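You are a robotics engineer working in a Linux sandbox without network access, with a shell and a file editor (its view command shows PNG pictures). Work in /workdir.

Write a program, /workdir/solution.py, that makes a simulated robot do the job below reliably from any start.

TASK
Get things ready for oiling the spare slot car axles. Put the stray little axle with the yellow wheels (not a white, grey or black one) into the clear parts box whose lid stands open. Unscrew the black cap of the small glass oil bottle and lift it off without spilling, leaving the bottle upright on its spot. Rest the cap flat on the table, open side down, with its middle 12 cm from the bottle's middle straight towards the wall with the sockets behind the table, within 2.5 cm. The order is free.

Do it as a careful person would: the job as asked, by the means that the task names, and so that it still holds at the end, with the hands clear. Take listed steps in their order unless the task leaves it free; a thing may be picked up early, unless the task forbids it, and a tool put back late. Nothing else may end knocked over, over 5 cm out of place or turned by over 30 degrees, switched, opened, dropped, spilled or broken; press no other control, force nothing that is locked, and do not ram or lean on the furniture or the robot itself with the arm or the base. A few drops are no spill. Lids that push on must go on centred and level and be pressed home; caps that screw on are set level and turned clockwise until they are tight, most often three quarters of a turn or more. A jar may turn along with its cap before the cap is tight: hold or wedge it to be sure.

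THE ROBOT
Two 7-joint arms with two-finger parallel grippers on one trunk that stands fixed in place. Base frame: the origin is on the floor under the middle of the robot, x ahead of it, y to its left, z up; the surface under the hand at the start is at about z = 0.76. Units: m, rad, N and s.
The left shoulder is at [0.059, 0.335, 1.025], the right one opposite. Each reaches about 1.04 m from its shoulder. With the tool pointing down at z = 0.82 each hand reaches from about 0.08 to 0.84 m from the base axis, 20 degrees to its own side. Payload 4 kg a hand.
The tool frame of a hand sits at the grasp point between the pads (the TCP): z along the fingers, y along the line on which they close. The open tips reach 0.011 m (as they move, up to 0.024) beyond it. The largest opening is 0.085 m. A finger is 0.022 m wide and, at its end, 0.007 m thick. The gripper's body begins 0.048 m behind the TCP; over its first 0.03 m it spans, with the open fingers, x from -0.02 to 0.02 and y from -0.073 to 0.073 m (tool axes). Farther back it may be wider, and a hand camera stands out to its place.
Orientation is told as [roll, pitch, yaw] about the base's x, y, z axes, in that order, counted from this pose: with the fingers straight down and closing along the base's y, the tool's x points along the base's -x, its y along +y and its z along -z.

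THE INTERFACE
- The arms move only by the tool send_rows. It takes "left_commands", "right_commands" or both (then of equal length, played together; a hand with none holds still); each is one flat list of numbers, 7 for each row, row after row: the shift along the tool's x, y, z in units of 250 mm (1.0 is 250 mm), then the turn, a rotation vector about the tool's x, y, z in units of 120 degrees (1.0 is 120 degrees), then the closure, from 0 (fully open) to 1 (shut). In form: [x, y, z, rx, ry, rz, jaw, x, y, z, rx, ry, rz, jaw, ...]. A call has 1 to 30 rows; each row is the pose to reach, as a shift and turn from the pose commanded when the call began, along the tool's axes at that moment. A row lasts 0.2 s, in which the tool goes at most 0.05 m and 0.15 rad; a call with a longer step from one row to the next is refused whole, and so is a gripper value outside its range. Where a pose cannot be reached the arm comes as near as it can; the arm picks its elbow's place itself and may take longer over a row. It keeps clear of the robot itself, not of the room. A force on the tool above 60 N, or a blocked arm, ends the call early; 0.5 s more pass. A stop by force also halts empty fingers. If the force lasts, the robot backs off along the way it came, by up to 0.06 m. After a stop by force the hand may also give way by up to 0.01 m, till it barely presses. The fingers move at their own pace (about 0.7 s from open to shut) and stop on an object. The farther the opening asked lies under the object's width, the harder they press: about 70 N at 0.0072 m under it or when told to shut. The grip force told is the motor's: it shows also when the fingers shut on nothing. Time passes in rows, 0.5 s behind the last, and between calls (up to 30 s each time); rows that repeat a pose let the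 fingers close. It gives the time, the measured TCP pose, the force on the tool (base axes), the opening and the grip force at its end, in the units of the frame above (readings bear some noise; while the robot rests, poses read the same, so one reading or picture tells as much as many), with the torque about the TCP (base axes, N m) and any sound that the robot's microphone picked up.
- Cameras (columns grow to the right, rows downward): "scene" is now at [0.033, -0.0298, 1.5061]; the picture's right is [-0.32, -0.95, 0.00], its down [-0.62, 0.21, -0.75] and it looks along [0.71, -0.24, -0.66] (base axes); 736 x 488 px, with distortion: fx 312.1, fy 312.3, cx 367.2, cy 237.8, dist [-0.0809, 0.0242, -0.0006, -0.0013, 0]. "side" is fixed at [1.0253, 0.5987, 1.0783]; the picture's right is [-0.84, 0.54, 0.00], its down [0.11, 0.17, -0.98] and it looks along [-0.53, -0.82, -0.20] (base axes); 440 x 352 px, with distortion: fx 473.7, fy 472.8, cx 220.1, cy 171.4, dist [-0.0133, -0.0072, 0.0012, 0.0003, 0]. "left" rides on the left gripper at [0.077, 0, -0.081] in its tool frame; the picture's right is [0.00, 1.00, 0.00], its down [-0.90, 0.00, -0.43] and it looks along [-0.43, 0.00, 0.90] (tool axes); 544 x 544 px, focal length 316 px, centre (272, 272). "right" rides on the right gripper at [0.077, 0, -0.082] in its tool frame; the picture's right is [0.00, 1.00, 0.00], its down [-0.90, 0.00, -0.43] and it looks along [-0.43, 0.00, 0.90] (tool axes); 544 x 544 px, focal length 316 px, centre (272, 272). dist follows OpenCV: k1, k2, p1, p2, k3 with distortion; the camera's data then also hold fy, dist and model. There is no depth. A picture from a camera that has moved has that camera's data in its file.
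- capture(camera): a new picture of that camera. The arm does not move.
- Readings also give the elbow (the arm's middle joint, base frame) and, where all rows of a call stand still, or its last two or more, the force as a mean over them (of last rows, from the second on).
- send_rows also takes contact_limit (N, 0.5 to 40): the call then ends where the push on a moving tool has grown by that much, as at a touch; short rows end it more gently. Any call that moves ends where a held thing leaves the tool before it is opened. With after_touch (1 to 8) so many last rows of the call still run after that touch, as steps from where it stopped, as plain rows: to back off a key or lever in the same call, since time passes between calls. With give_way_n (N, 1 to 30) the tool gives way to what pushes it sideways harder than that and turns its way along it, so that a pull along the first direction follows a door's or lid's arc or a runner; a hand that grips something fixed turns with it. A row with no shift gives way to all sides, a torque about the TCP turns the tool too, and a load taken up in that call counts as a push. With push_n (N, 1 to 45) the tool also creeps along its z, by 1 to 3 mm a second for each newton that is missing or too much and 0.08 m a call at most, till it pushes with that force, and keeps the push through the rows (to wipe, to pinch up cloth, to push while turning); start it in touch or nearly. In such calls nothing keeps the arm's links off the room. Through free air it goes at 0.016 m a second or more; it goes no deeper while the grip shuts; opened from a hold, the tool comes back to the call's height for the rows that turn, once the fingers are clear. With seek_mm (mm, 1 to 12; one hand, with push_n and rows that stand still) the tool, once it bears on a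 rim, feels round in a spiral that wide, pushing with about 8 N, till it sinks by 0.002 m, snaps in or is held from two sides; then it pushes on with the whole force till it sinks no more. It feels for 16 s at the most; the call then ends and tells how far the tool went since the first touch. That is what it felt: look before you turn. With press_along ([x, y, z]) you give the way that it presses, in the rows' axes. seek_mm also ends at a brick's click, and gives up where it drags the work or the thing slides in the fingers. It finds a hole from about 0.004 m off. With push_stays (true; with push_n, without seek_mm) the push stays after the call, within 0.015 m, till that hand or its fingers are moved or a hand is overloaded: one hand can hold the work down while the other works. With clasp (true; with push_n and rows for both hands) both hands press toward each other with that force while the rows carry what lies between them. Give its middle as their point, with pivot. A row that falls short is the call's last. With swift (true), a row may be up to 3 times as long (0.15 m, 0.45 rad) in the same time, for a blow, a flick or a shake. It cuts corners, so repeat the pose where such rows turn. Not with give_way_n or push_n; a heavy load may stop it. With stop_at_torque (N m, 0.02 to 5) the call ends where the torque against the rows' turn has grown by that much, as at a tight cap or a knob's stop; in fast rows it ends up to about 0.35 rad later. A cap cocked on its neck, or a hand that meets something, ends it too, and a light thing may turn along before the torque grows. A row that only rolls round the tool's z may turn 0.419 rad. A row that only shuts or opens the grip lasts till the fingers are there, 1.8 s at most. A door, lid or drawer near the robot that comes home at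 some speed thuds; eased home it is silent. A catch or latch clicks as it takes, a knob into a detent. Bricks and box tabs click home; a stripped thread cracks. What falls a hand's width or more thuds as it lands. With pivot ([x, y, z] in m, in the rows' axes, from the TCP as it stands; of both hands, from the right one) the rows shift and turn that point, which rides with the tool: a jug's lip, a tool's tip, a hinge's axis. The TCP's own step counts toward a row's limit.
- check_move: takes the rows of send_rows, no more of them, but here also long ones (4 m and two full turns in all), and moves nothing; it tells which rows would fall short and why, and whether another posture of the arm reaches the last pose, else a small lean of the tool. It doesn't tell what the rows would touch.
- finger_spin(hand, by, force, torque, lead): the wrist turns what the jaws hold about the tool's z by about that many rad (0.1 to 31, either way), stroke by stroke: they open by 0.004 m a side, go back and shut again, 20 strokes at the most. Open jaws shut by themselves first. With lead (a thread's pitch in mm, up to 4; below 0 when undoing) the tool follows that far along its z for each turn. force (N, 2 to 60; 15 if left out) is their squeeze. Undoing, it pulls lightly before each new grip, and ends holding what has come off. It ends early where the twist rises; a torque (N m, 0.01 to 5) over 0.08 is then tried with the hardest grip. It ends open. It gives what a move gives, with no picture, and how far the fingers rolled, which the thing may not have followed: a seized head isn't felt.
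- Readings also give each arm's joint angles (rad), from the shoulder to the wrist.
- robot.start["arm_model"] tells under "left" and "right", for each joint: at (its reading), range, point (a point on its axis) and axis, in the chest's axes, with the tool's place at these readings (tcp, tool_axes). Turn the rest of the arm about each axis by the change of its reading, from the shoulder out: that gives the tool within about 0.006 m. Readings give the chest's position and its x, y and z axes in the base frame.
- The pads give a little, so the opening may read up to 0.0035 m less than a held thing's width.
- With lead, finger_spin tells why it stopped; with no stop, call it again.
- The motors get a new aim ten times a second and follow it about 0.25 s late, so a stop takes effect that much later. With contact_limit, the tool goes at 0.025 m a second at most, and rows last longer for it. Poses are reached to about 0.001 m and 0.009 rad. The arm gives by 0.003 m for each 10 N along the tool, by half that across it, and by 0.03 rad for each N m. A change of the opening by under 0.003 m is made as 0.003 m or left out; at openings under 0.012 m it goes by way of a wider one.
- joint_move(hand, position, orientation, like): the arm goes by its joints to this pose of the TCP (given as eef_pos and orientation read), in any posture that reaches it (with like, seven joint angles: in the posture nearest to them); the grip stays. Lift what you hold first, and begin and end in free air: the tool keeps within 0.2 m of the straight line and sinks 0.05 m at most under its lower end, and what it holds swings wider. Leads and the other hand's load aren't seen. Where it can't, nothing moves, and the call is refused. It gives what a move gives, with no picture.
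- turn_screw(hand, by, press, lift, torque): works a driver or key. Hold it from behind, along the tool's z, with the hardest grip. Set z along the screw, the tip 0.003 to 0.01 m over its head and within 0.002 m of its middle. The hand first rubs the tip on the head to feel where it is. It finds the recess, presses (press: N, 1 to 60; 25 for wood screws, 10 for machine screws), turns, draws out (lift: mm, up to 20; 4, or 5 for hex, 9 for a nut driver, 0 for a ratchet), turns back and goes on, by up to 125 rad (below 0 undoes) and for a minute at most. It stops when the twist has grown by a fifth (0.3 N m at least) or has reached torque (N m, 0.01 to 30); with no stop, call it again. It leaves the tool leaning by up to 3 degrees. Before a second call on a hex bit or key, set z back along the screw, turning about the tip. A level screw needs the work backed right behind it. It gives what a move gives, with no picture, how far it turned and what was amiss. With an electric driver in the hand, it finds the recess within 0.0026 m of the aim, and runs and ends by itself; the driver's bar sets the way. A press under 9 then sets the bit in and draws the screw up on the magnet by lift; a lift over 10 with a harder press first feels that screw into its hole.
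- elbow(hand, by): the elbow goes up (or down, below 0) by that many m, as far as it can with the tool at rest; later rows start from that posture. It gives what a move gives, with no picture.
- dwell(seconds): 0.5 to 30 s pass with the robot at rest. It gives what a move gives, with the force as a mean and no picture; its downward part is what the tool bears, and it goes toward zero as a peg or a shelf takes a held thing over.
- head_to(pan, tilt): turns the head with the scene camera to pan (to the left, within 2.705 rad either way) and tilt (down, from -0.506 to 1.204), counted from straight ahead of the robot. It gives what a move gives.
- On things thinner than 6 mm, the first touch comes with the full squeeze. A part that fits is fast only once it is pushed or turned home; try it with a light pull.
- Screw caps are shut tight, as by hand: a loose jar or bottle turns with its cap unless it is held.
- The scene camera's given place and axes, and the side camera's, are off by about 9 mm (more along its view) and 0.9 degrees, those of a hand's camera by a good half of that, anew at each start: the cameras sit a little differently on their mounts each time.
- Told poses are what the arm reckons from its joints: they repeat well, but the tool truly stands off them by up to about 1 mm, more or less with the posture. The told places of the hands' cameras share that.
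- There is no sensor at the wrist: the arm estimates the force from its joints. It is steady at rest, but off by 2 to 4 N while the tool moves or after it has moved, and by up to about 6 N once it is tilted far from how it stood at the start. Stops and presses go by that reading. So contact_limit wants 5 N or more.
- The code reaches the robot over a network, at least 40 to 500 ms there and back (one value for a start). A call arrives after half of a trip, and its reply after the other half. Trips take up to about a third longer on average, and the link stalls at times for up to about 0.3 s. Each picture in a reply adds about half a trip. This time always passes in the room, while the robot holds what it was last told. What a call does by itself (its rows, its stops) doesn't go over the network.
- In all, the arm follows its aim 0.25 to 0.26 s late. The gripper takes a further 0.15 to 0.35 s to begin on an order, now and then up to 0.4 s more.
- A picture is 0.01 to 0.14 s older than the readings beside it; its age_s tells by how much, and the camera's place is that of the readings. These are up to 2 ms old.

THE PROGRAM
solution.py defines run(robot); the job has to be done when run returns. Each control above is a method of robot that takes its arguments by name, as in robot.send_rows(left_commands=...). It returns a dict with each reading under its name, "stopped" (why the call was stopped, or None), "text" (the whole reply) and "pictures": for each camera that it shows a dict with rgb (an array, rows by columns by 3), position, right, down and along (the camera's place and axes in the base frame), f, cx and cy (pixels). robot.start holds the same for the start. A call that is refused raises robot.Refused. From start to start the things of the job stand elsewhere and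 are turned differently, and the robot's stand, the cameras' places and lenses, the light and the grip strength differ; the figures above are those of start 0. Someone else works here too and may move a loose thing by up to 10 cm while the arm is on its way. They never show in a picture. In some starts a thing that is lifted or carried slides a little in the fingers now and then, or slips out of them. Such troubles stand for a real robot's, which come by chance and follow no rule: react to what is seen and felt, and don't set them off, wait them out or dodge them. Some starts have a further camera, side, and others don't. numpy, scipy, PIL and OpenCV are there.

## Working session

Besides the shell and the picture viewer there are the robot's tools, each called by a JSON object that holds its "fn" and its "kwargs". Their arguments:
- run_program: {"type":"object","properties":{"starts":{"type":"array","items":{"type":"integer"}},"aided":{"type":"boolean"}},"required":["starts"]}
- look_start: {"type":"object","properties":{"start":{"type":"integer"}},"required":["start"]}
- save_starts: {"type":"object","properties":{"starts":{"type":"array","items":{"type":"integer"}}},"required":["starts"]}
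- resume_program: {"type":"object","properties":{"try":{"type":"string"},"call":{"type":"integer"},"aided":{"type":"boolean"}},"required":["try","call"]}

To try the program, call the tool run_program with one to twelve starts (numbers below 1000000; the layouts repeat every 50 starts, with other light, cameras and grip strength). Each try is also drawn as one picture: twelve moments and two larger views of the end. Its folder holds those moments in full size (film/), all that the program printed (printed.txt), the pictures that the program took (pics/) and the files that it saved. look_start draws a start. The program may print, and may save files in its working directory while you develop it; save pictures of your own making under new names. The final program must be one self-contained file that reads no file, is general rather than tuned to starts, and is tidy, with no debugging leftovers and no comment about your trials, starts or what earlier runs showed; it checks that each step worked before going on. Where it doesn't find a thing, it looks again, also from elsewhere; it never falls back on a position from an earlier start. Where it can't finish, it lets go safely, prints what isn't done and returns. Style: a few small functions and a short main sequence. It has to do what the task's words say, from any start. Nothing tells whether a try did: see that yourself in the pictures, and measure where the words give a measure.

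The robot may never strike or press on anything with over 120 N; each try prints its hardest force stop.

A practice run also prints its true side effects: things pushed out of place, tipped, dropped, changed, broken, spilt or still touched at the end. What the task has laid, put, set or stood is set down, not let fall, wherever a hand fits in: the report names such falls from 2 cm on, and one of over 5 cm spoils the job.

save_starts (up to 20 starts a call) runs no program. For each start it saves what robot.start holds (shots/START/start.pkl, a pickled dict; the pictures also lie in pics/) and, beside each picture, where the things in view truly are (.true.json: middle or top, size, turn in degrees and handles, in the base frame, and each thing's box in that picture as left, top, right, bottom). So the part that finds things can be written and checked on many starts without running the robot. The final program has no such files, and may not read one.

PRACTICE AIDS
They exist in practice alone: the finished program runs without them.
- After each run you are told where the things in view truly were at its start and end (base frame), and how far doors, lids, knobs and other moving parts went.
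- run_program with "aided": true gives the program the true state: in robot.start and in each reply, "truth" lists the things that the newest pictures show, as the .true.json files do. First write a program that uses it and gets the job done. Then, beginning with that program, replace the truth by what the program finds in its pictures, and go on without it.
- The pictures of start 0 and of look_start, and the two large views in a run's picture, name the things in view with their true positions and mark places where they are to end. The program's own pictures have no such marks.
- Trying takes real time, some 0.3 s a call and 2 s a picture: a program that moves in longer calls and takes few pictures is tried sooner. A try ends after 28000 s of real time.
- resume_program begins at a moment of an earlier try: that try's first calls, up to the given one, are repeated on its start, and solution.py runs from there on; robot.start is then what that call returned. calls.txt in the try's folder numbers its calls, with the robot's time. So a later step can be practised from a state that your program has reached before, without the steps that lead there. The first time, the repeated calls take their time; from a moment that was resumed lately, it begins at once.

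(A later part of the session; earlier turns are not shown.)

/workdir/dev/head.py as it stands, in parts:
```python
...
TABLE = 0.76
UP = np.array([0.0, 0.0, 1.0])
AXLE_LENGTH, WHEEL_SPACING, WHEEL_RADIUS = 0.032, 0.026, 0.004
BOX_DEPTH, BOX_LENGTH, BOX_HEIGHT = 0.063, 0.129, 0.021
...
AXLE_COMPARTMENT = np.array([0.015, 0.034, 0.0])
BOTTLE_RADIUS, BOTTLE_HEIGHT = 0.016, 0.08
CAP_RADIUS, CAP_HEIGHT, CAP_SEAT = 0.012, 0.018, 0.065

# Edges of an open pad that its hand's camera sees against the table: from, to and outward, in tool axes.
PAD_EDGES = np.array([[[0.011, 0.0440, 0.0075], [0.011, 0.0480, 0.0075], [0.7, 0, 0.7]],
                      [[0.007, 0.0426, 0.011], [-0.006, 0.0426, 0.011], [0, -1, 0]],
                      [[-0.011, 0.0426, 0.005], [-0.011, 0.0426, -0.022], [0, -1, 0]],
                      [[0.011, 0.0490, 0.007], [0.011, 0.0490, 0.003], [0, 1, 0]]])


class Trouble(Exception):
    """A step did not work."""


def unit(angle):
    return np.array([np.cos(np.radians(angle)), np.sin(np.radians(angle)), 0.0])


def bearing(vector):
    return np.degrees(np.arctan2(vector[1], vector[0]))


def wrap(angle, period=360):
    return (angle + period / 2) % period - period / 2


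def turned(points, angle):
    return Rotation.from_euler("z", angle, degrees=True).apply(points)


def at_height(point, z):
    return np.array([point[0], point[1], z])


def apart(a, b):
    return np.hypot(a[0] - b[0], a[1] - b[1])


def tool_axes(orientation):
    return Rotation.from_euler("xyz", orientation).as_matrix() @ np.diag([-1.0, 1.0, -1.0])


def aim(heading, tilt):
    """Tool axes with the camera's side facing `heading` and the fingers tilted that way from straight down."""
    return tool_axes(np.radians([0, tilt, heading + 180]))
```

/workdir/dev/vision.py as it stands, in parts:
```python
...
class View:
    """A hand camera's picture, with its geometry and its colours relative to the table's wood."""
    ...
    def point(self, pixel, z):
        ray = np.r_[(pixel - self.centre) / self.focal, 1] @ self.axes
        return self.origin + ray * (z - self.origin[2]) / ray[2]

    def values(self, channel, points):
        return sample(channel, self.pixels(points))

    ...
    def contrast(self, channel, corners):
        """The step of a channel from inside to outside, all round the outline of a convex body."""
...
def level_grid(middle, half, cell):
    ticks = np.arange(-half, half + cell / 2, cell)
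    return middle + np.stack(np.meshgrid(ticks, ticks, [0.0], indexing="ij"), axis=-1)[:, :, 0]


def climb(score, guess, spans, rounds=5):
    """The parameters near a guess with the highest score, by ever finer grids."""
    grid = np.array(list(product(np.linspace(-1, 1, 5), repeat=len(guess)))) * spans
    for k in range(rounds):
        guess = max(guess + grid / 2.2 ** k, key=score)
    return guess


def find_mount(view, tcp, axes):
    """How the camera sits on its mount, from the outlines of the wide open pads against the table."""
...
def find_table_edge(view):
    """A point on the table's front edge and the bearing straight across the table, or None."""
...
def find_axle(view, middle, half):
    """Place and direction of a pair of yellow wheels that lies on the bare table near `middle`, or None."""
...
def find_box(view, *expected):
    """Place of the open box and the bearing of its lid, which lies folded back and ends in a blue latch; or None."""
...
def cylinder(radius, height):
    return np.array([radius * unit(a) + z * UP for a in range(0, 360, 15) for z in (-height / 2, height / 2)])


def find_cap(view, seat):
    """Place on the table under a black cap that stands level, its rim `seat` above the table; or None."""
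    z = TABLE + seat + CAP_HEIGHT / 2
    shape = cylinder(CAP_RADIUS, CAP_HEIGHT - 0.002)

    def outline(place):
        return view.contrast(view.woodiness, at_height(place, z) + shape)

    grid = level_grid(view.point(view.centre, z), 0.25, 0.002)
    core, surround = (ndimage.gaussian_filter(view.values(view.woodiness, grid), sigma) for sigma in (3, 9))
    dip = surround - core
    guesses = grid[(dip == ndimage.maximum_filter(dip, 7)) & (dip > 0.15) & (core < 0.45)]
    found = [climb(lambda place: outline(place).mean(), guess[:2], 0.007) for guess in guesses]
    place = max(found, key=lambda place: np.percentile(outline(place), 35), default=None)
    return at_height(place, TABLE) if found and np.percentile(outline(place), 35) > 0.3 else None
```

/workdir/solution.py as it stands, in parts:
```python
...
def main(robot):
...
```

```bash
cd /workdir && ls runs/007_start2 runs/007_start2/* | head -60; cat dev/show.py dev/t2.py; cat dev/ik.py; cat runs/007_start2/log.txt | cut -c1-230
```

```text
runs/007_start2/calls.txt
runs/007_start2/film.png
runs/007_start2/log.pkl
runs/007_start2/log.txt
runs/007_start2/printed.txt
runs/007_start2/solution.py

runs/007_start2:
calls.txt
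film
film.png
log.pkl
log.txt
pics
printed.txt
solution.py

runs/007_start2/film:
00_0s.png
01_7s.png
02_18s.png
03_27s.png
04_38s.png
05_44s.png
06_61s.png
07_67s.png
08_98s.png
09_105s.png
10_117s.png
11_120s.png

runs/007_start2/pics:
000_left.json
000_left.png
000_right.json
000_right.png
000_scene.json
000_scene.png
000_side.json
000_side.png
003_left.json
003_left.png
006_right.json
006_right.png
008_left.json
008_left.png
011_right.json
011_right.png
015_left.json
015_left.png
017_left.json
017_left.png
024_left.json
024_left.png
026_left.json
026_left.png
032_left.json
032_left.png
038_left.json
038_left.png
import pickle,sys,cv2,numpy as np
# show.py run cols size tag...
L=pickle.load(open(f'runs/{sys.argv[1]}/log.pkl','rb')); cols=int(sys.argv[2]); sz=int(sys.argv[3])
ims=[]
for i,e in enumerate(L):
    if e['tag'] in sys.argv[4:] or str(i) in sys.argv[4:]:
        im=cv2.resize(e['pic']['rgb'][...,::-1],(sz,sz),interpolation=cv2.INTER_AREA).copy(); cv2.putText(im,f"{i} {e['tag']} {e['hand']}",(4,14),0,.5,(0,0,255),1); ims.append(im)
while len(ims)%cols: ims.append(ims[0]*0)
cv2.imwrite('dev/m.png',np.vstack([np.hstack(ims[i:i+cols]) for i in range(0,len(ims),cols)]))
import pickle,glob,sys,time,collections
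src=open('dev/head.py').read()+open('dev/vision.py').read()
src=src.replace("    place = max(found, key=lambda place: np.percentile(outline(place), 35)","    CAND[:]=[(p,outline(p)) for p in found]\n    place = max(found, key=lambda place: np.percentile(outline(place), 35)")
CAND=[]
exec(src)
np.set_printoptions(precision=1,suppress=True,linewidth=200)
def T(e,n):
    c=[t for t in e['truth'] if t['name']==n]; return c[0] if c else None
E=collections.defaultdict(list); S=collections.defaultdict(list)
for f in sorted(glob.glob(sys.argv[1]+'/log.pkl')):
    L=pickle.load(open(f,'rb')); sh={}
    for e in L[:2]: sh[e['hand']]=find_mount(View(e['pic'],np.zeros(6)),e['p'],e['R'])
    for e in L:
        v=View(e['pic'],sh[e['hand']]); tag=e['tag']
        h=bearing(e['R'][:,0]); add=lambda k,d:E[k].append(turned(d,-h)[:2]*1000)
        if tag in('near','axle_high','axle_low'):
            r=find_axle(v,v.origin+[.1*(tag=='near'),0,0],.3); t=T(e,'front axle')
            if r: add('ax '+tag,r[0]-t['centre'])
        if tag in('far','box','box_after'):
            t=T(e,'parts box'); r=find_box(v,*([] if tag=='far' else [(at_height(t['centre'],TABLE)+[.005,0,0],1)]))
            if r: add('bx '+tag,r[0]-t['centre']-[.001,.003,0])
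        r=find_cap(v,0 if tag=='cap_down' else CAP_SEAT); t=T(e,'lid')
        if tag in('far','near','cap_high','side','cap_low','cap_down','axle_high'):
          for p,o in CAND:
            ok=apart(p,t['centre'])<.008
            S[tag,ok].append([np.percentile(o,35),np.median(o),np.clip(o,0,.4).mean()/.4])
            if ok: add('cap '+tag,at_height(p,0)-t['centre'])
for k,d in sorted(E.items()): d=np.array(d); print(k,len(d),'mean',d.mean(0),'sd',d.std(0),'max',np.abs(d).max(0))
np.set_printoptions(precision=2)
for k,d in sorted(S.items()): d=np.array(d); print(k,len(d),np.sort(d[:,2])[:6] if k[1] else np.sort(d[:,2])[-6:])
import pickle,numpy as np,sys
sys.path.insert(0,'dev')
from base import *
from scipy.optimize import least_squares
M=pickle.load(open('shots/0/start.pkl','rb'))['arm_model']
def fk(h,q):
    m=M[h]; R=np.eye(3); t=np.zeros(3); pts=[]
    for a,p,q0,qi in zip(m['axis'],m['point'],m['at'],q):
        pts.append(R@p+t+[0,0,1.025])
        Ri=Rot.from_rotvec(np.array(a)*(qi-q0)).as_matrix(); t=t+R@(p-Ri@p); R=R@Ri
    return R@m['tcp']+t+[0,0,1.025],R@np.array(m['tool_axes']).T,pts
def ik(h,p,R,q0):
    f=lambda q:np.r_[fk(h,q)[0]-p,Rot.from_matrix(fk(h,q)[1]@R.T).as_rotvec()*.3,(q-q0)*.003]
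    q=least_squares(f,q0).x
    return q.round(2),fk(h,q)[2][3].round(2)
if __name__=='__main__':
  for c in ([.49,.03],[.54,.08],[.59,.13],[.44,-.05],[.68,.2]):
    R=aim(75,74); h=np.r_[c,.785]
    for p in (h-R[:,2]*.08+[0,0,.12],h): print(c,ik('right',p,R,np.array([0,.9,-.4,2,.3,-1.2,.4])))
6.8 send_rows left [0.6194, 0.1393, 0.9697] [0.005, 0.612, -3.14] [-1.4, -0.2, -2.0] 0.0853 0.0 [3.056, -0.503, 2.431, 1.799, 1.114, 0.653, -1.3] None
13.1 send_rows right [0.6202, -0.1398, 0.9702] [0.0, 0.61, -3.14] [2.8, 3.2, 2.4] 0.0853 0.1 [0.787, 0.443, 0.463, 1.787, 0.115, 0.389, -0.513] None
15.7 send_rows left [0.4005, 0.1694, 0.9707] [-0.006, 0.611, 3.14] [0.1, 0.1, -2.1] 0.0853 0.1 [2.524, 0.063, 1.866, 2.365, 0.819, 0.428, -1.367] None
18.3 send_rows right [0.3996, -0.1703, 0.9699] [0.002, 0.61, -3.14] [3.5, 3.5, 0.4] 0.0853 0.1 [1.848, -0.024, 1.082, 2.367, 0.976, 0.525, -1.56] None
20.8 send_rows right [0.3795, -0.4198, 0.9795] [-0.003, 0.354, -3.141] [3.0, 3.1, 0.0] 0.0853 0.1 [1.518, -0.852, 1.052, 2.257, 0.981, 1.192, -0.84] None
26.5 send_rows left [0.6571, 0.0072, 0.889] [0.0, -0.007, 2.876] [0.2, 0.8, -1.4] 0.0464 0.0 [0.677, 1.105, 0.728, 0.625, -0.637, 1.552, -0.012] None
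27.8 send_rows left [0.6576, 0.0064, 0.8192] [-0.002, 0.004, 2.885] [0.3, 0.8, -0.1] 0.0464 0.0 [0.716, 1.161, 0.737, 0.757, -0.675, 1.389, 0.03] None
29.4 send_rows left [0.6579, 0.0069, 0.7842] [0.002, -0.004, 2.876] [0.9, -0.3, -1.5] 0.0464 0.1 [0.71, 1.203, 0.714, 0.777, -0.681, 1.335, 0.047] None
31.0 send_rows left [0.6579, 0.007, 0.7844] [0.002, -0.004, 2.876] [0.8, -0.1, -1.6] 0.0319 43.5 [0.71, 1.203, 0.714, 0.777, -0.681, 1.335, 0.047] None
32.1 send_rows left [0.6582, 0.0062, 0.8205] [0.0, 0.006, 2.885] [1.4, 0.8, -1.3] 0.0319 43.6 [0.71, 1.155, 0.719, 0.757, -0.658, 1.384, 0.024] None
34.1 send_rows left [0.8228, 0.035, 0.8196] [0.0, 0.613, 3.14] [-2.0, -0.2, -2.8] 0.0319 43.6 [0.771, 1.201, 0.846, 0.965, -0.761, 0.653, -0.105] None
35.2 send_rows left [0.8228, 0.0328, 0.8203] [0.002, 0.604, 3.14] [-0.8, -1.0, -1.8] 0.0319 43.7 [0.768, 1.204, 0.848, 0.948, -0.757, 0.672, -0.112] None
36.6 send_rows left [0.8867, 0.0333, 0.8208] [-0.002, 0.616, 3.141] [-1.0, -0.3, -2.2] 0.0319 43.6 [0.602, 1.353, 0.897, 0.504, -0.714, 0.867, -0.279] None
38.3 send_rows left [0.8879, 0.0347, 0.808] [-0.002, 0.608, 3.142] [-0.9, -0.6, -1.4] 0.0319 43.2 [0.592, 1.374, 0.892, 0.485, -0.712, 0.867, -0.286] None
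39.7 send_rows left [0.8879, 0.0348, 0.808] [-0.002, 0.608, 3.142] [-1.1, -0.6, -1.3] 0.0409 0.0 [0.592, 1.374, 0.892, 0.485, -0.712, 0.867, -0.284] None
40.7 send_rows left [0.8884, 0.0347, 0.829] [0.002, 0.613, 3.142] [-1.4, -0.6, -2.7] 0.0409 0.0 [0.59, 1.346, 0.89, 0.483, -0.703, 0.888, -0.281] None
42.0 send_rows left [0.8222, 0.0344, 0.8196] [0.002, 0.614, -3.141] [0.1, -0.3, -2.2] 0.0409 0.0 [0.778, 1.204, 0.862, 0.969, -0.778, 0.656, -0.098] None
43.5 send_rows left [0.8222, 0.0344, 0.8899] [0.002, 0.606, -3.141] [0.0, -0.7, -3.2] 0.0853 0.0 [0.77, 1.122, 0.895, 0.901, -0.717, 0.798, -0.136] None
47.8 send_rows left [0.3799, 0.4194, 0.981] [-0.004, 0.352, -3.14] [0.9, -0.1, -0.6] 0.0853 0.0 [0.841, -0.234, 1.056, 2.255, 0.204, 0.665, 0.096] None
51.1 send_rows left [0.5888, 0.0785, 0.9004] [0.0, -0.002, -2.621] [0.7, 0.0, -1.0] 0.0853 0.1 [0.817, 0.866, 0.806, 1.199, -0.606, 1.312, -0.567] None
52.6 send_rows left [0.5901, 0.1608, 0.9191] [0.0, -0.002, -2.621] [0.5, -0.2, -1.6] 0.0853 0.0 [0.73, 0.791, 0.834, 1.302, -0.579, 1.297, -0.412] None
61.3 joint_move right [0.5705, -0.0424, 0.9464] [-0.011, 1.29, -1.843] [1.7, 6.7, -2.9] 0.0853 0.0 [0.342, 0.852, 0.513, 1.922, 1.318, -1.55, -0.518] None
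63.1 send_rows right [0.5714, 0.0079, 0.8068] [0.021, 1.293, -1.812] [4.3, 6.1, -4.0] 0.0853 0.0 [0.384, 1.176, 0.393, 1.838, 1.1, -1.545, -0.3] None
65.2 send_rows right [0.588, 0.073, 0.7876] [-0.007, 1.288, -1.818] [4.0, 7.4, -2.1] 0.0853 0.0 [0.468, 1.225, 0.342, 1.696, 1.025, -1.433, -0.382] None
66.8 send_rows right [0.5881, 0.0727, 0.7878] [-0.012, 1.292, -1.826] [4.0, 6.9, -1.0] 0.038 0.1 [0.466, 1.225, 0.34, 1.696, 1.025, -1.433, -0.382] None
68.9 send_rows right [0.5875, 0.0726, 0.7874] [-0.011, 1.288, -1.822] [3.8, 6.6, -1.8] 0.0307 65.3 [0.466, 1.223, 0.34, 1.698, 1.026, -1.431, -0.382] None
70.5 send_rows left [0.5901, 0.08, 0.8901] [-0.002, -0.002, -2.613] [0.8, 2.1, -0.9] 0.0452 0.1 [0.812, 0.878, 0.796, 1.208, -0.609, 1.293, -0.572] None
72.2 send_rows left [0.5907, 0.0805, 0.8522] [0.003, 0.007, -2.622] [-0.1, -0.3, -0.5] 0.0452 0.1 [0.819, 0.92, 0.789, 1.267, -0.648, 1.203, -0.529] None
97.8 finger_spin left [0.5884, 0.0799, 0.8608] [0.005, 0.003, -0.178] [1.6, 0.6, -1.4] 0.0235 66.6 [0.916, 1.007, 1.065, 1.255, -0.855, 1.347, -2.859] it has come off its thread and is still held
99.2 send_rows left [0.5891, 0.0793, 0.8789] [0.005, 0.003, -0.178] [0.7, 0.8, -3.1] 0.0235 41.8 [0.915, 0.984, 1.073, 1.23, -0.838, 1.382, -2.875] None
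104.7 send_rows left [0.6694, 0.0801, 0.8788] [0.007, -0.002, -2.791] [0.6, 0.7, -1.6] 0.0232 39.8 [0.569, 1.012, 0.543, 0.822, -0.468, 1.396, -0.525] None
106.2 send_rows left [0.7101, 0.0801, 0.8] [-0.002, 0.002, -3.14] [0.5, 1.5, -1.3] 0.0232 40.7 [0.487, 1.199, 0.457, 0.632, -0.431, 1.368, -0.22] None
109.3 send_rows left [0.7095, 0.08, 0.7848] [-0.002, 0.002, -3.14] [1.3, -0.3, -0.7] 0.0232 39.6 [0.489, 1.215, 0.452, 0.648, -0.431, 1.337, -0.216] stopped in row 12 (left hand): the force on the tool changed by as much as was as
110.7 send_rows left [0.7095, 0.08, 0.7848] [-0.002, 0.002, -3.14] [1.5, -0.1, -1.1] 0.0403 0.0 [0.489, 1.215, 0.452, 0.648, -0.431, 1.337, -0.216] None
111.9 send_rows left [0.7101, 0.0801, 0.8304] [-0.002, 0.002, -3.14] [0.7, 0.2, -1.3] 0.0403 0.0 [0.478, 1.171, 0.452, 0.59, -0.415, 1.429, -0.232] None
113.4 send_rows right [0.5872, 0.073, 0.7876] [0.0, 1.29, -1.811] [3.7, 6.4, -3.5] 0.0452 0.0 [0.466, 1.223, 0.339, 1.698, 1.025, -1.433, -0.377] None
115.0 send_rows right [0.5872, 0.073, 0.7875] [0.0, 1.29, -1.811] [3.4, 6.5, -3.7] 0.0705 0.0 [0.466, 1.223, 0.339, 1.698, 1.026, -1.431, -0.377] None
116.8 send_rows right [0.571, 0.0073, 0.8071] [0.0, 1.29, -1.811] [2.3, 7.5, -3.9] 0.0705 0.1 [0.377, 1.175, 0.393, 1.819, 1.129, -1.541, -0.316] None
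118.3 send_rows right [0.5701, 0.0071, 0.8898] [-0.008, 1.299, -1.818] [5.0, 8.5, -4.4] 0.0705 0.0 [0.394, 0.984, 0.429, 1.881, 1.199, -1.51, -0.433] None
119.9 send_rows left [0.6801, 0.1805, 0.8999] [0.002, -0.002, -3.142] [1.4, -0.8, -1.2] 0.0403 0.0 [0.405, 0.93, 0.449, 0.906, -0.363, 1.372, -0.049] None
```

View /workdir/start0/pics/000_scene.png

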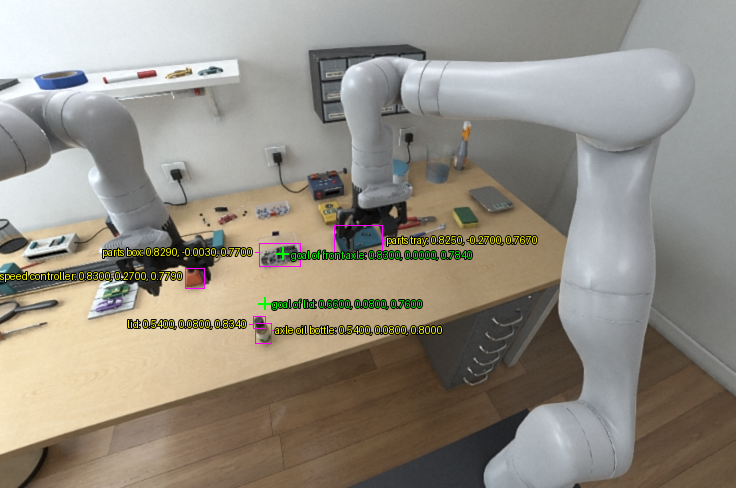

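```bash
cd /workdir && python3 dev/show.py 007_start2 4 400 far box box_after cap_high side cap_down side_after
```

```text
(no output)
```

View /workdir/dev/m.png

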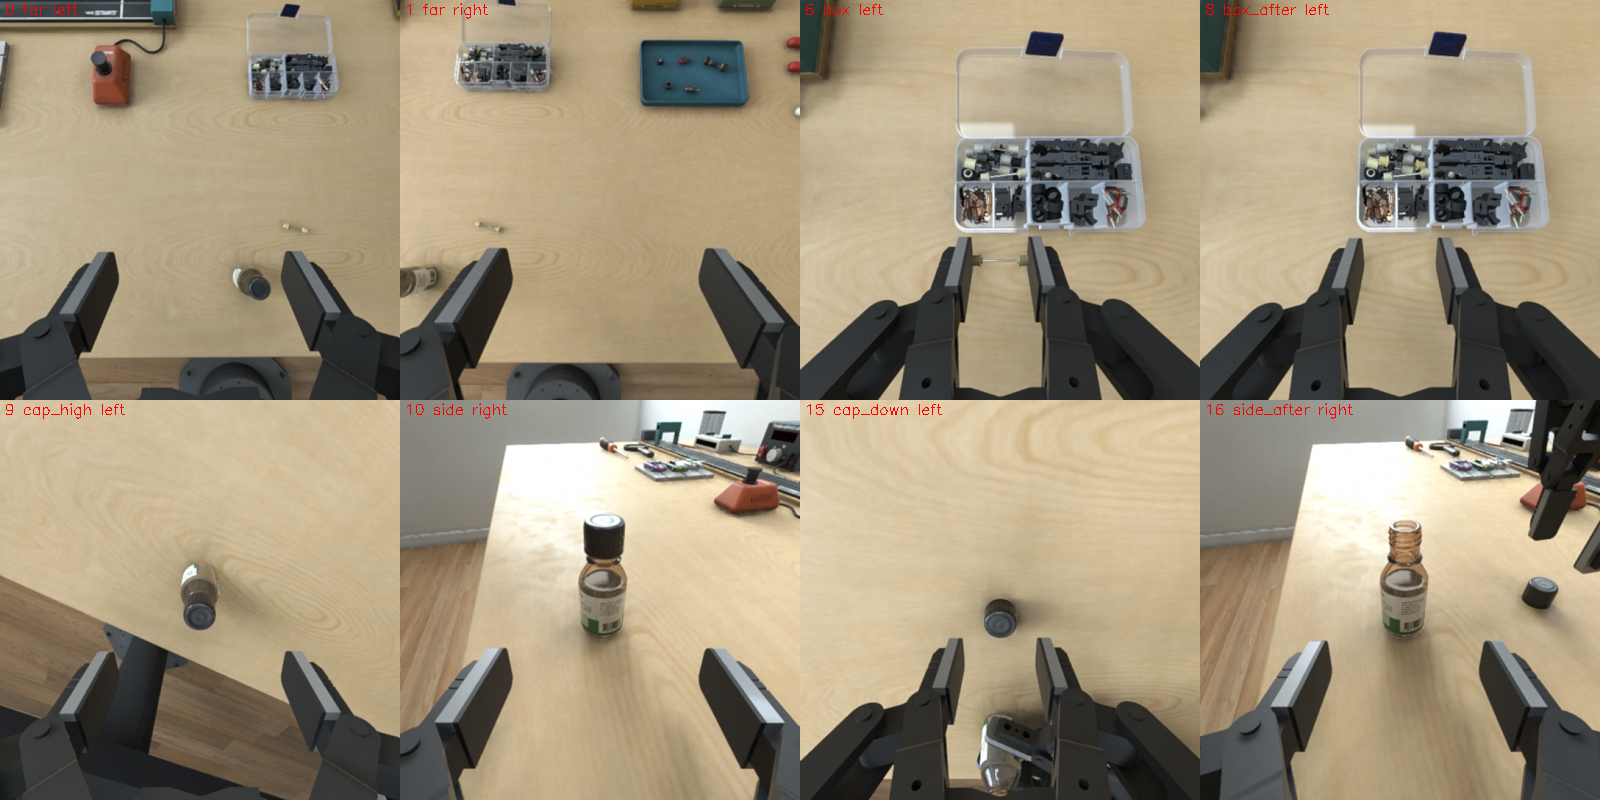

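```bash
cd /workdir && cat > dev/t5.py <<'E'
import pickle,glob,sys
exec(open('dev/head.py').read()+open('dev/vision.py').read())
np.set_printoptions(precision=3,suppress=True,linewidth=200)
def T(e,n):
    c=[t for t in e['truth'] if t['name']==n]; return c[0] if c else None
for f in sorted(glob.glob('runs/007_*/log.pkl')):
    L=pickle.load(open(f,'rb')); sh={}
    for e in L[:2]: sh[e['hand']]=find_mount(View(e['pic'],np.zeros(6)),e['p'],e['R'])
    D={e['tag']:e for e in L}
    V=lambda t:View(D[t]['pic'],sh[D[t]['hand']])
    out=[f]
    if 'box_after' in D:
        a,b=V('box'),V('box_after'); t=T(D['box'],'parts box')
        box=find_box(a,(at_height(t['centre'],TABLE),0))
        grid=level_grid(UP,0.5,0.02)*[BOX_DEPTH,BOX_LENGTH,0.018]
        pts=box[0]+turned(grid.reshape(-1,3),box[1])
        def Y(v): return v.yellow*(v.light>0.35)*(v.cool<0.1)
        g=b.values(ndimage.minimum_filter(Y(b),3),pts)-a.values(ndimage.maximum_filter(Y(a),5),pts)
        g2=a.values(ndimage.minimum_filter(Y(a),3),pts)-b.values(ndimage.maximum_filter(Y(b),5),pts)
        out+=[np.sort(g)[-30::7],np.sort(g2)[-30::7],(g>0.025).sum(),(g2>0.025).sum()]
    if 'side_after' in D:
        a,b=V('side'),V('side_after'); t=T(D['side'],'axle oil bottle')
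        pts=at_height(t['centre'],TABLE)+np.array([s*unit(165)+z*UP for s in np.linspace(-.025,.025,26) for z in np.linspace(0,.06,31)])
        out+=[np.array([np.corrcoef(a.values(a.light,pts),b.values(b.light,pts+d*unit(165)))[0,1] for d in (0,.003,.006,.012)])]
    print(*out)
E
python3 dev/t5.py
```

```text
runs/007_start11/log.pkl [0.    0.    0.035 0.063 0.07 ] [0. 0. 0. 0. 0.] 17 0 [0.938 0.705 0.456 0.091]
runs/007_start17/log.pkl [0.    0.    0.03  0.064 0.07 ] [0. 0. 0. 0. 0.] 17 0 [0.952 0.699 0.478 0.079]
runs/007_start18/log.pkl [0.    0.004 0.062 0.065 0.071] [0. 0. 0. 0. 0.] 20 0 [0.973 0.837 0.602 0.221]
runs/007_start2/log.pkl [0.    0.014 0.063 0.068 0.074] [0. 0. 0. 0. 0.] 21 0 [0.964 0.849 0.61  0.185]
runs/007_start26/log.pkl [0.    0.005 0.041 0.064 0.073] [0. 0. 0. 0. 0.] 20 0 [0.943 0.817 0.572 0.162]
runs/007_start28/log.pkl [0.    0.    0.056 0.064 0.074] [0.    0.    0.    0.    0.002] 19 0 [0.941 0.702 0.478 0.043]
runs/007_start39/log.pkl [0.    0.    0.023 0.063 0.073] [0. 0. 0. 0. 0.] 15 0
runs/007_start7/log.pkl
```

```bash
cd /workdir && python3 - <<'E'
s=open('dev/vision.py').read()
i=s.index('def find_cap(')
s=s[:i]+'''def find_cap(view, middle, half, seat):
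    """Place on the table under a black cap that stands level near `middle`, its rim `seat` above the table; or None."""
    z = TABLE + seat + CAP_HEIGHT / 2
    shape = cylinder(CAP_RADIUS, CAP_HEIGHT - 0.002)

    def outline(place):
        return view.contrast(view.woodiness, at_height(place, z) + shape)

    def match(place):
        return np.clip(outline(place) / 0.4, 0, 1).mean()

    grid = level_grid(at_height(middle, z), half, 0.002)
    core, surround = (ndimage.gaussian_filter(view.values(view.woodiness, grid), sigma) for sigma in (3, 9))
    dip = surround - core
    guesses = grid[(dip == ndimage.maximum_filter(dip, 7)) & (dip > 0.15) & (core < 0.45)]
    found = [climb(lambda place: outline(place).mean(), guess[:2], 0.007) for guess in guesses]
    place = max(found, key=match, default=None)
    return at_height(place, TABLE) if found and match(place) > 0.62 else None


def box_gained_yellow(before, after, place, angle):
    """Whether new yellow wheels show among the contents of the box."""
    contents = place + turned(level_grid(0.85 * UP, 0.5, 0.02).reshape(-1, 3) * [BOX_DEPTH, BOX_LENGTH, BOX_HEIGHT], angle)
    old, new = (view.yellow * (view.light > 0.35) * (view.cool < 0.1) for view in (before, after))
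    gain = after.values(ndimage.minimum_filter(new, 3), contents) - before.values(ndimage.maximum_filter(old, 5), contents)
    return (gain > 0.025).sum() >= 4


def bottle_unmoved(before, after, bottle):
    """Whether the bottle's body stands at the same place in two pictures taken from its side."""
    across = unit(bearing(bottle - before.origin) + 90)
    body = bottle + [x * across + z * UP for x, z in product(np.arange(-0.025, 0.026, 0.002), np.arange(0, 0.06, 0.002))]
    return np.corrcoef(before.values(before.light, body), after.values(after.light, body))[0, 1] > 0.4
'''
open('dev/vision.py','w').write(s)
h=open('dev/head.py').read()
h=h.replace('''CAP_RADIUS, CAP_HEIGHT, CAP_SEAT = 0.012, 0.018, 0.065
''','''CAP_RADIUS, CAP_HEIGHT, CAP_SEAT = 0.012, 0.018, 0.065
CAP_DISTANCE, CAP_TOLERANCE = 0.12, 0.012

ATTEMPTS = 6
WIDEST, FINGER_REACH = 0.085, 0.0235
SAFE_Z = TABLE + 0.13
CAP_GRIP = 0.027
SIDE_GRIP = (75, 74)
SIDE_POSTURE = [0, 0.9, -0.25, 2, 1.3, -1.05, -0.2]

# Position and tilt of the left hand for looking over the table; the right hand takes the mirror image.
FAR, NEAR, ASIDE = ([0.62, 0.14, 0.97], 35), ([0.50, 0.15, 0.98], 10), ([0.56, 0.48, 0.96], 15)

# Boxes that enclose the gripper, wrist and camera: lowest and highest corner, in tool axes.
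HAND_BOXES = np.array([[[-0.011, -0.031, -0.020], [0.011, 0.031, 0.024]],
                       [[-0.020, -0.048, -0.048], [0.020, 0.048, -0.015]],
                       [[-0.020, -0.070, -0.080], [0.020, 0.070, -0.040]],
                       [[-0.045, -0.048, -0.330], [0.075, 0.048, -0.072]],
                       [[0.040, -0.025, -0.120], [0.105, 0.025, -0.065]]])
''')
open('dev/head.py','w').write(h)
E
cat > dev/motion.py <<'E'


# ---------------------------------------------------------------- moving

class Hand:
    """One arm, whose pose is a position, a heading and a tilt. Both hands share the latest readings."""

    def __init__(self, robot, name, readings):
        self.robot, self.name, self.readings = robot, name, readings
        self.side = 1 if name == "left" else -1
        self.gap, self.mount = WIDEST, np.zeros(6)
        self.heading, self.tilt = -180.0 * self.side, 0.0
        model = robot.start["arm_model"][name]
        shoulder, elbow, wrist = np.array(model["point"])[[1, 3, 5]]
        self.shoulder = shoulder + readings["chest position"]
        self.arm_length = np.linalg.norm(elbow - shoulder) + np.linalg.norm(wrist - elbow)
        self.hand_length = np.linalg.norm(model["tcp"] - wrist)

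    position = property(lambda self: np.array(self.readings[self.name + "_eef_pos"]))
    axes = property(lambda self: tool_axes(self.readings[self.name + "_orientation"]))
    opening = property(lambda self: self.readings[self.name + "_opening"])
    holding = property(lambda self: self.opening > self.gap + 0.002)

    def look(self):
        return View(self.robot.capture(camera=self.name)["pictures"][self.name], self.mount)

    def slack(self, position, heading, tilt):
        """How much reach the arm has to spare at a pose."""
        wrist = position - self.hand_length * aim(heading, tilt)[:, 2]
        return self.arm_length - np.linalg.norm(wrist - self.shoulder)

    def call(self, control, heading, **arguments):
        """Run a control that ends near the given heading, and tell why it stopped early."""
        self.readings.update(getattr(self.robot, control)(**arguments))
        _, self.tilt, yaw = np.degrees(self.readings[self.name + "_orientation"])
        self.heading = heading + wrap(yaw + 180 - heading)
        return self.readings["stopped"]

    def play(self, steps, heading, **options):
        rows = [[*shift / 0.25, *np.degrees(turn) / 120, 1 - self.gap / WIDEST] for shift, turn in steps]
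        return self.call("send_rows", heading, **{self.name + "_commands": np.ravel(rows).tolist()}, **options)

    def grip(self, gap):
        self.gap = gap
        self.play(np.zeros((2, 2, 3)), self.heading)

    def grasp(self, width, squeeze, what):
        self.grip(width - squeeze)
        if not self.holding or self.opening > width + 0.003:
            raise Trouble(f"the {self.name} hand has no proper grip on {what}")

    def go(self, position, heading, tilt, step=0.035, **options):
        """Move in a straight line. With a contact_limit the move may end at a touch."""
        begin, end = np.r_[self.position, self.heading, self.tilt], np.r_[position, heading, tilt]
        count = int(max(np.linalg.norm((end - begin)[:3]) / step, np.linalg.norm((end - begin)[3:]) / 7)) + 1
        carrying = self.holding and self.gap < AXLE_LENGTH
        for poses in np.array_split(np.linspace(begin, end, count + 1)[1:], count // 29 + 1):
            steps = [((pose[:3] - self.position) @ self.axes, Rotation.from_matrix(self.axes.T @ aim(*pose[3:])).as_rotvec())
                     for pose in [*poses, poses[-1]]]
            stopped = self.play(steps, poses[-1, 3], **options)
            if carrying and not self.holding:
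                raise Trouble(f"the {self.name} hand lost what it carried")
            if stopped and options:
                return
            if stopped or np.linalg.norm(self.position - poses[-1, :3]) > 0.008:
                raise Trouble(f"the {self.name} hand did not arrive ({stopped})")

    def swing(self, position, heading, tilt, posture):
        """Move by the joints, high above the table, into the posture nearest to the given one."""
        orientation = np.radians([0, tilt, wrap(heading + 180)]).tolist()
        stopped = self.call("joint_move", heading, hand=self.name, position=list(position), orientation=orientation, like=posture)
        if stopped:
            raise Trouble(f"the {self.name} arm was stopped ({stopped})")

    def rise(self):
        if self.position[2] < SAFE_Z - 0.005:
            self.go(at_height(self.position, SAFE_Z), self.heading, self.tilt)

    def visit(self, viewpoint):
        """Go to a viewpoint with open fingers and an untwisted arm."""
        position, tilt = viewpoint[0] * np.array([1, self.side, 1]), viewpoint[1]
        self.rise()
        self.gap = WIDEST
        if abs(self.heading) > 60 or abs(self.readings[self.name + "_joint angles"][2]) > 0.9:
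            outward = self.side * np.radians(bearing(position - self.shoulder))
            self.swing(position, 0, tilt, [-outward, 0.6, 0, 1.5, 0, 1 - np.radians(tilt), outward])
        if np.linalg.norm(self.position - position) > 0.005 or self.opening < WIDEST - 0.002:
            self.go(position, 0, tilt)

    def set_down(self, lowest):
        """Lower what the hand holds until it touches or the tool is down at `lowest`, and release it."""
        self.go(at_height(self.position, lowest), self.heading, self.tilt, step=0.003, contact_limit=6)
        self.grip(self.opening + 0.009)


def clearance(position, heading, tilt, bottle):
    """The room between a hand at this pose and the bottle."""
    column = bottle + np.linspace(0, BOTTLE_HEIGHT - 0.005, 9)[:, None] * UP
    local = ((column - position) @ aim(heading, tilt))[:, None]
    outside = np.maximum(np.maximum(HAND_BOXES[:, 0] - local, local - HAND_BOXES[:, 1]), 0)
    return np.linalg.norm(outside, axis=2).min() - BOTTLE_RADIUS


def make_way(hands, hand):
    for other in hands:
        if other is not hand:
            other.visit(ASIDE)


def let_go(hands):
    """Set down whatever is held, and draw the hands back and up."""
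    for hand in hands:
        if hand.holding:
            hand.set_down(TABLE + 0.02)
        if hand.tilt > 70:
            hand.grip(WIDEST)
            hand.go(hand.position - 0.07 * hand.axes[:, 2], hand.heading, hand.tilt, step=0.015)
        hand.rise()


def survey(hands, *viewpoints):
    """Pictures of the table from the given viewpoints, each with the place on the table at its centre."""
    for viewpoint, hand in product(viewpoints, hands):
        for other in hands:
            if other is not hand and other.position[2] < ASIDE[0][2] - 0.01:
                other.visit(viewpoint)
        hand.visit(viewpoint)
        view = hand.look()
        yield view, view.point(view.centre, TABLE)


def first(findings, what):
    for found in findings:
        if found is not None:
            return found
    raise Trouble(f"{what} is not to be seen")
E
cat > dev/main.py <<'E'


# ---------------------------------------------------------------- the axle

def pinch_point(tilt):
    """Where in tool axes the axle's middle lies when the fingertips pinch its ends just above the table."""
    sin, cos = np.sin(np.radians(tilt)), np.cos(np.radians(tilt))
    inset = min(0.006, 0.002 / max(sin, 1e-6))
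    return np.array([inset - 0.011, 0.0, FINGER_REACH - (0.0034 - inset * sin) / cos])


def plan_pinch(hands, place, headings, bottle):
    """The handiest hand, heading and tilt that reach a place on the table and keep clear of the bottle."""
    plans = []
    for hand, heading, tilt in product(hands, headings, range(0, 51, 10)):
        outward = bearing(place - hand.shoulder)
        turn = wrap(heading - outward)
        position = place - aim(heading, tilt) @ pinch_point(tilt)
        slack = min(hand.slack(at_height(position, z), heading, tilt) for z in (position[2], SAFE_Z))
        room = clearance(position, heading, tilt, bottle)
        if slack > 0.01 and room > 0.003 and abs(turn) < 135:
            cost = tilt + 0.15 * abs(turn) + 100 * apart(place, hand.shoulder)
            plans.append((cost + 2500 * max(0, 0.02 - room) + 500 * max(0, 0.04 - slack), hand, outward + turn, tilt))
    if not plans:
        raise Trouble("no hand can get at it")
    return min(plans, key=lambda plan: plan[0])[1:]


def pick_axle(hands, bottle):
    """Pinch the stray axle by its ends. Gives the hand that holds it."""
    place, direction = first((find_axle(view, middle, 0.3) for view, middle in survey(hands, NEAR, FAR, ASIDE)), "the axle")
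    hand, heading, tilt = plan_pinch(hands, place, (direction + 90, direction - 90), bottle)
    make_way(hands, hand)
    hand.gap = AXLE_LENGTH + 0.014
    position = place - aim(heading, tilt) @ pinch_point(tilt)
    for z, leeway in ((SAFE_Z, 0.008), (position[2] + 0.035, 0.004)):
        hand.go(at_height(position, z), heading, tilt)
        seen = find_axle(hand.look(), place, 0.04)
        if seen is None or apart(seen[0], place) > leeway or abs(wrap(seen[1] + 90 - heading, 180)) > 12:
            raise Trouble("the axle is no longer where it was")
        place, heading = seen[0], heading + wrap(seen[1] + 90 - heading, 180)
        position = place - aim(heading, tilt) @ pinch_point(tilt)
    hand.go(position, heading, tilt, step=0.012)
    hand.grasp(AXLE_LENGTH, 0.005, "the axle")
    return hand


def release_pose(hand, held, box, angle):
    """The pose that holds the axle just over the other axles in the box."""
    spot = box + turned(AXLE_COMPARTMENT, angle) + (BOX_HEIGHT + 0.008) * UP
    poses = [(spot - aim(wrap(angle, 180), tilt) @ held, wrap(angle, 180), tilt) for tilt in range(20, 70, 5)]
    return next((pose for pose in poses if hand.slack(pose[0] + 0.02 * UP, *pose[1:]) > 0.02), poses[-1])


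def carry(hand, position, heading, tilt, bottle):
    """Go to a pose at its own height, or as much higher as it takes to pass the bottle."""
    for z in (position[2], TABLE + 0.09, SAFE_Z):
        way = np.linspace([*hand.position[:2], z, hand.heading, hand.tilt], [*position[:2], z, heading, tilt], 25)
        if min(clearance(pose[:3], *pose[3:], bottle) for pose in way) > 0.012:
            break
    for pose in way[[0, -1]]:
        hand.go(pose[:3], *pose[3:])
    hand.go(position, heading, tilt)


def put_axle_in_box(hands):
    box = first((find_box(view) for view, _ in survey(hands, FAR, ASIDE, NEAR)), "the open box")
    bottle = first((find_cap(view, middle, 0.25, CAP_SEAT) for view, middle in survey(hands, NEAR, FAR, ASIDE)), "the bottle")
    hand = pick_axle(hands, bottle)
    held = pinch_point(max(hand.tilt, 0))
    position, heading, tilt = release_pose(hand, held, *box)
    before_box = position - 0.065 * unit(heading) + 0.012 * UP, heading, tilt
    carry(hand, *before_box, bottle)
    before = hand.look()
    box = first([find_box(before, box)], "the open box")
    position, heading, tilt = release_pose(hand, held, *box)
    hand.go(position + 0.012 * UP, heading, tilt)
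    hand.set_down(position[2])
    hand.go(position + 0.02 * UP, heading, tilt)
    hand.go(*before_box)
    if not box_gained_yellow(before, hand.look(), *box):
        raise Trouble("the axle does not show in the box")


# ---------------------------------------------------------------- the bottle and its cap

def look_at_bottle(left, bottle):
    """Where a close look shows the capped bottle, if it is within a centimetre of where it should be."""
    left.go(bottle + 0.03 * unit(30) + 0.14 * UP, 30, 0)
    seen = find_cap(left.look(), bottle, 0.03, CAP_SEAT)
    return seen if seen is not None and apart(seen, bottle) < 0.01 else None


def hold_bottle(hands):
    """Grip the bottle's body from the side with the right hand. Gives its place and a picture of it."""
    left, right = hands
    bottle = first((find_cap(view, middle, 0.25, CAP_SEAT) for view, middle in survey(hands, NEAR, FAR, ASIDE)), "the bottle")
    along = aim(*SIDE_GRIP)[:, 2]
    hold = 0.025 * UP - 0.008 * along
    right.swing(bottle + hold - 0.12 * along + 0.13 * UP, *SIDE_GRIP, SIDE_POSTURE)
    right.go(bottle + hold - 0.07 * along, *SIDE_GRIP)
    bottle = first([look_at_bottle(left, bottle)], "the bottle")
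    view = right.look()
    right.go(bottle + hold, *SIDE_GRIP, step=0.015)
    right.grip(2 * BOTTLE_RADIUS + 0.006)
    right.grasp(2 * BOTTLE_RADIUS, 0.01, "the bottle")
    return bottle, view


def unscrew(left, bottle):
    left.gap = 2 * CAP_RADIUS + 0.02
    left.go(at_height(bottle, SAFE_Z), 30, 0)
    left.go(bottle + (CAP_SEAT + CAP_GRIP) * UP, 30, 0, step=0.012)
    stopped = left.call("finger_spin", left.heading, hand=left.name, by=-20, force=30, torque=1.5, lead=-3)
    if "come off" not in (stopped or ""):
        raise Trouble(f"the cap has not come off ({stopped})")
    left.gap = 2 * CAP_RADIUS - 0.006
    left.go(left.position + 0.018 * UP, left.heading, 0, step=0.008)


def take_cap_off(hands, wall):
    left, right = hands
    bottle, before = hold_bottle(hands)
    unscrew(left, bottle)
    goal = bottle + CAP_DISTANCE * unit(wall)
    left.go(at_height(goal - 0.04 * unit(wall), left.position[2]), wall + 20, 0)
    left.go(goal + (CAP_GRIP + 0.013) * UP, wall, 0)
    left.set_down(TABLE + 0.02)
    left.go(goal + 0.07 * UP, wall, 0)
    cap = find_cap(left.look(), goal, 0.05, 0)
    right.set_down(TABLE + 0.02)
    right.grip(WIDEST)
    right.go(right.position - 0.07 * right.axes[:, 2], *SIDE_GRIP, step=0.015)
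    print(wall, bottle, cap, bottle_unmoved(before, right.look(), bottle))
    left.go(goal + [-0.03, 0.1, 0.14], 0, 0)


# ---------------------------------------------------------------- the job

def get_bearings(hands):
    """Calibrate the hand cameras. Gives the bearing of the wall, straight across the table."""
    for hand in hands:
        hand.visit(FAR)
        hand.mount = np.zeros(6)
        hand.mount = find_mount(hand.look(), hand.position, hand.axes)
    return first((find_table_edge(view) for view, _ in survey(hands, FAR, NEAR, ASIDE)), "the table's edge")[1]


def attempt(step, hands, *arguments):
    """Try a step until it works, letting go safely after each try."""
    for _ in range(ATTEMPTS):
        try:
            return step(hands, *arguments)
        except (Trouble, hands[0].robot.Refused) as trouble:
            print(f"{step.__name__}: {trouble}")
        finally:
            let_go(hands)
    print(f"Not done: {step.__name__}")


def run(robot):
    readings = dict(robot.start)
    hands = [Hand(robot, name, readings) for name in ("left", "right")]
    wall = attempt(get_bearings, hands)
    attempt(put_axle_in_box, hands)
    attempt(take_cap_off, hands, wall)
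E
cat > dev/wrap.py <<'E'


import pickle, sys, time
LOG = []
_run = run
class Spy:
    def __init__(s, robot):
        s.r = robot; s.start = robot.start; s.Refused = robot.Refused; s.last = {}; s.read = dict(robot.start)
    def __getattr__(s, control):
        def f(**kw):
            r = getattr(s.r, control)(**kw); s.read.update(r); R = s.read
            n = kw.get('hand') or kw.get('camera') or ('left' if 'left_commands' in kw else 'right')
            fr = sys._getframe(); names = []
            while fr and fr.f_code.co_name not in ('attempt', 'run'): names.append(fr.f_code.co_name); fr = fr.f_back
            tag = [x for x in names if x not in ('f', 'call', 'play', 'go', 'look', '<genexpr>', 'first')][:1] or ['-']
            T = {}
            for t in r.get('truth', []): T.setdefault(t['name'], t)
            with open('log.txt', 'a') as o:
                if control == 'capture':
                    LOG.append(dict(tag=tag[0], hand=n, pic=r['pictures'][n], p=np.array(R[n + '_eef_pos']), R=tool_axes(R[n + '_orientation']), opening=R[n + '_opening'], truth=r.get('truth', [])))
                    print('   look', len(LOG) - 1, tag[0], n, file=o)
                else:
                    print(R['time_s'], tag[0], control[:5], n[0], R[n + '_eef_pos'], R[n + '_orientation'], R[n + '_contact_force'], R[n + '_opening'], R[n + '_finger_force'], np.round(R[n + '_joint angles'], 1).tolist(), R['stopped'], R.get('sound') if 'sound' in r else '', file=o)
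                for nm in ('front axle', 'parts box', 'axle oil bottle', 'lid'):
                    t = T.get(nm)
                    if t:
                        if nm in s.last and np.linalg.norm(np.subtract(t['centre'], s.last[nm])) > 0.002:
                            print('      ', nm, t['centre'], t.get('yaw'), t.get('size'), file=o)
                            if min(R['left_opening'], R['right_opening']) > 0.043 and np.linalg.norm(np.subtract(t['centre'], s.last[nm])) > 0.006: print('MOVED', R['time_s'], nm, s.last[nm], t['centre'])
                        s.last[nm] = t['centre']
            return r
        return f
def run(robot):
    try: _run(Spy(robot))
    finally: pickle.dump(LOG, open('log.pkl', 'wb'))
E
cat > dev/build.sh <<'E'
cd /workdir; cat dev/head.py dev/vision.py dev/motion.py dev/main.py > solution.py; [ "$1" = final ] || cat dev/wrap.py >> solution.py; python3 -c "import solution" && wc -l solution.py
E
sh dev/build.sh
```

```text
623 solution.py
```

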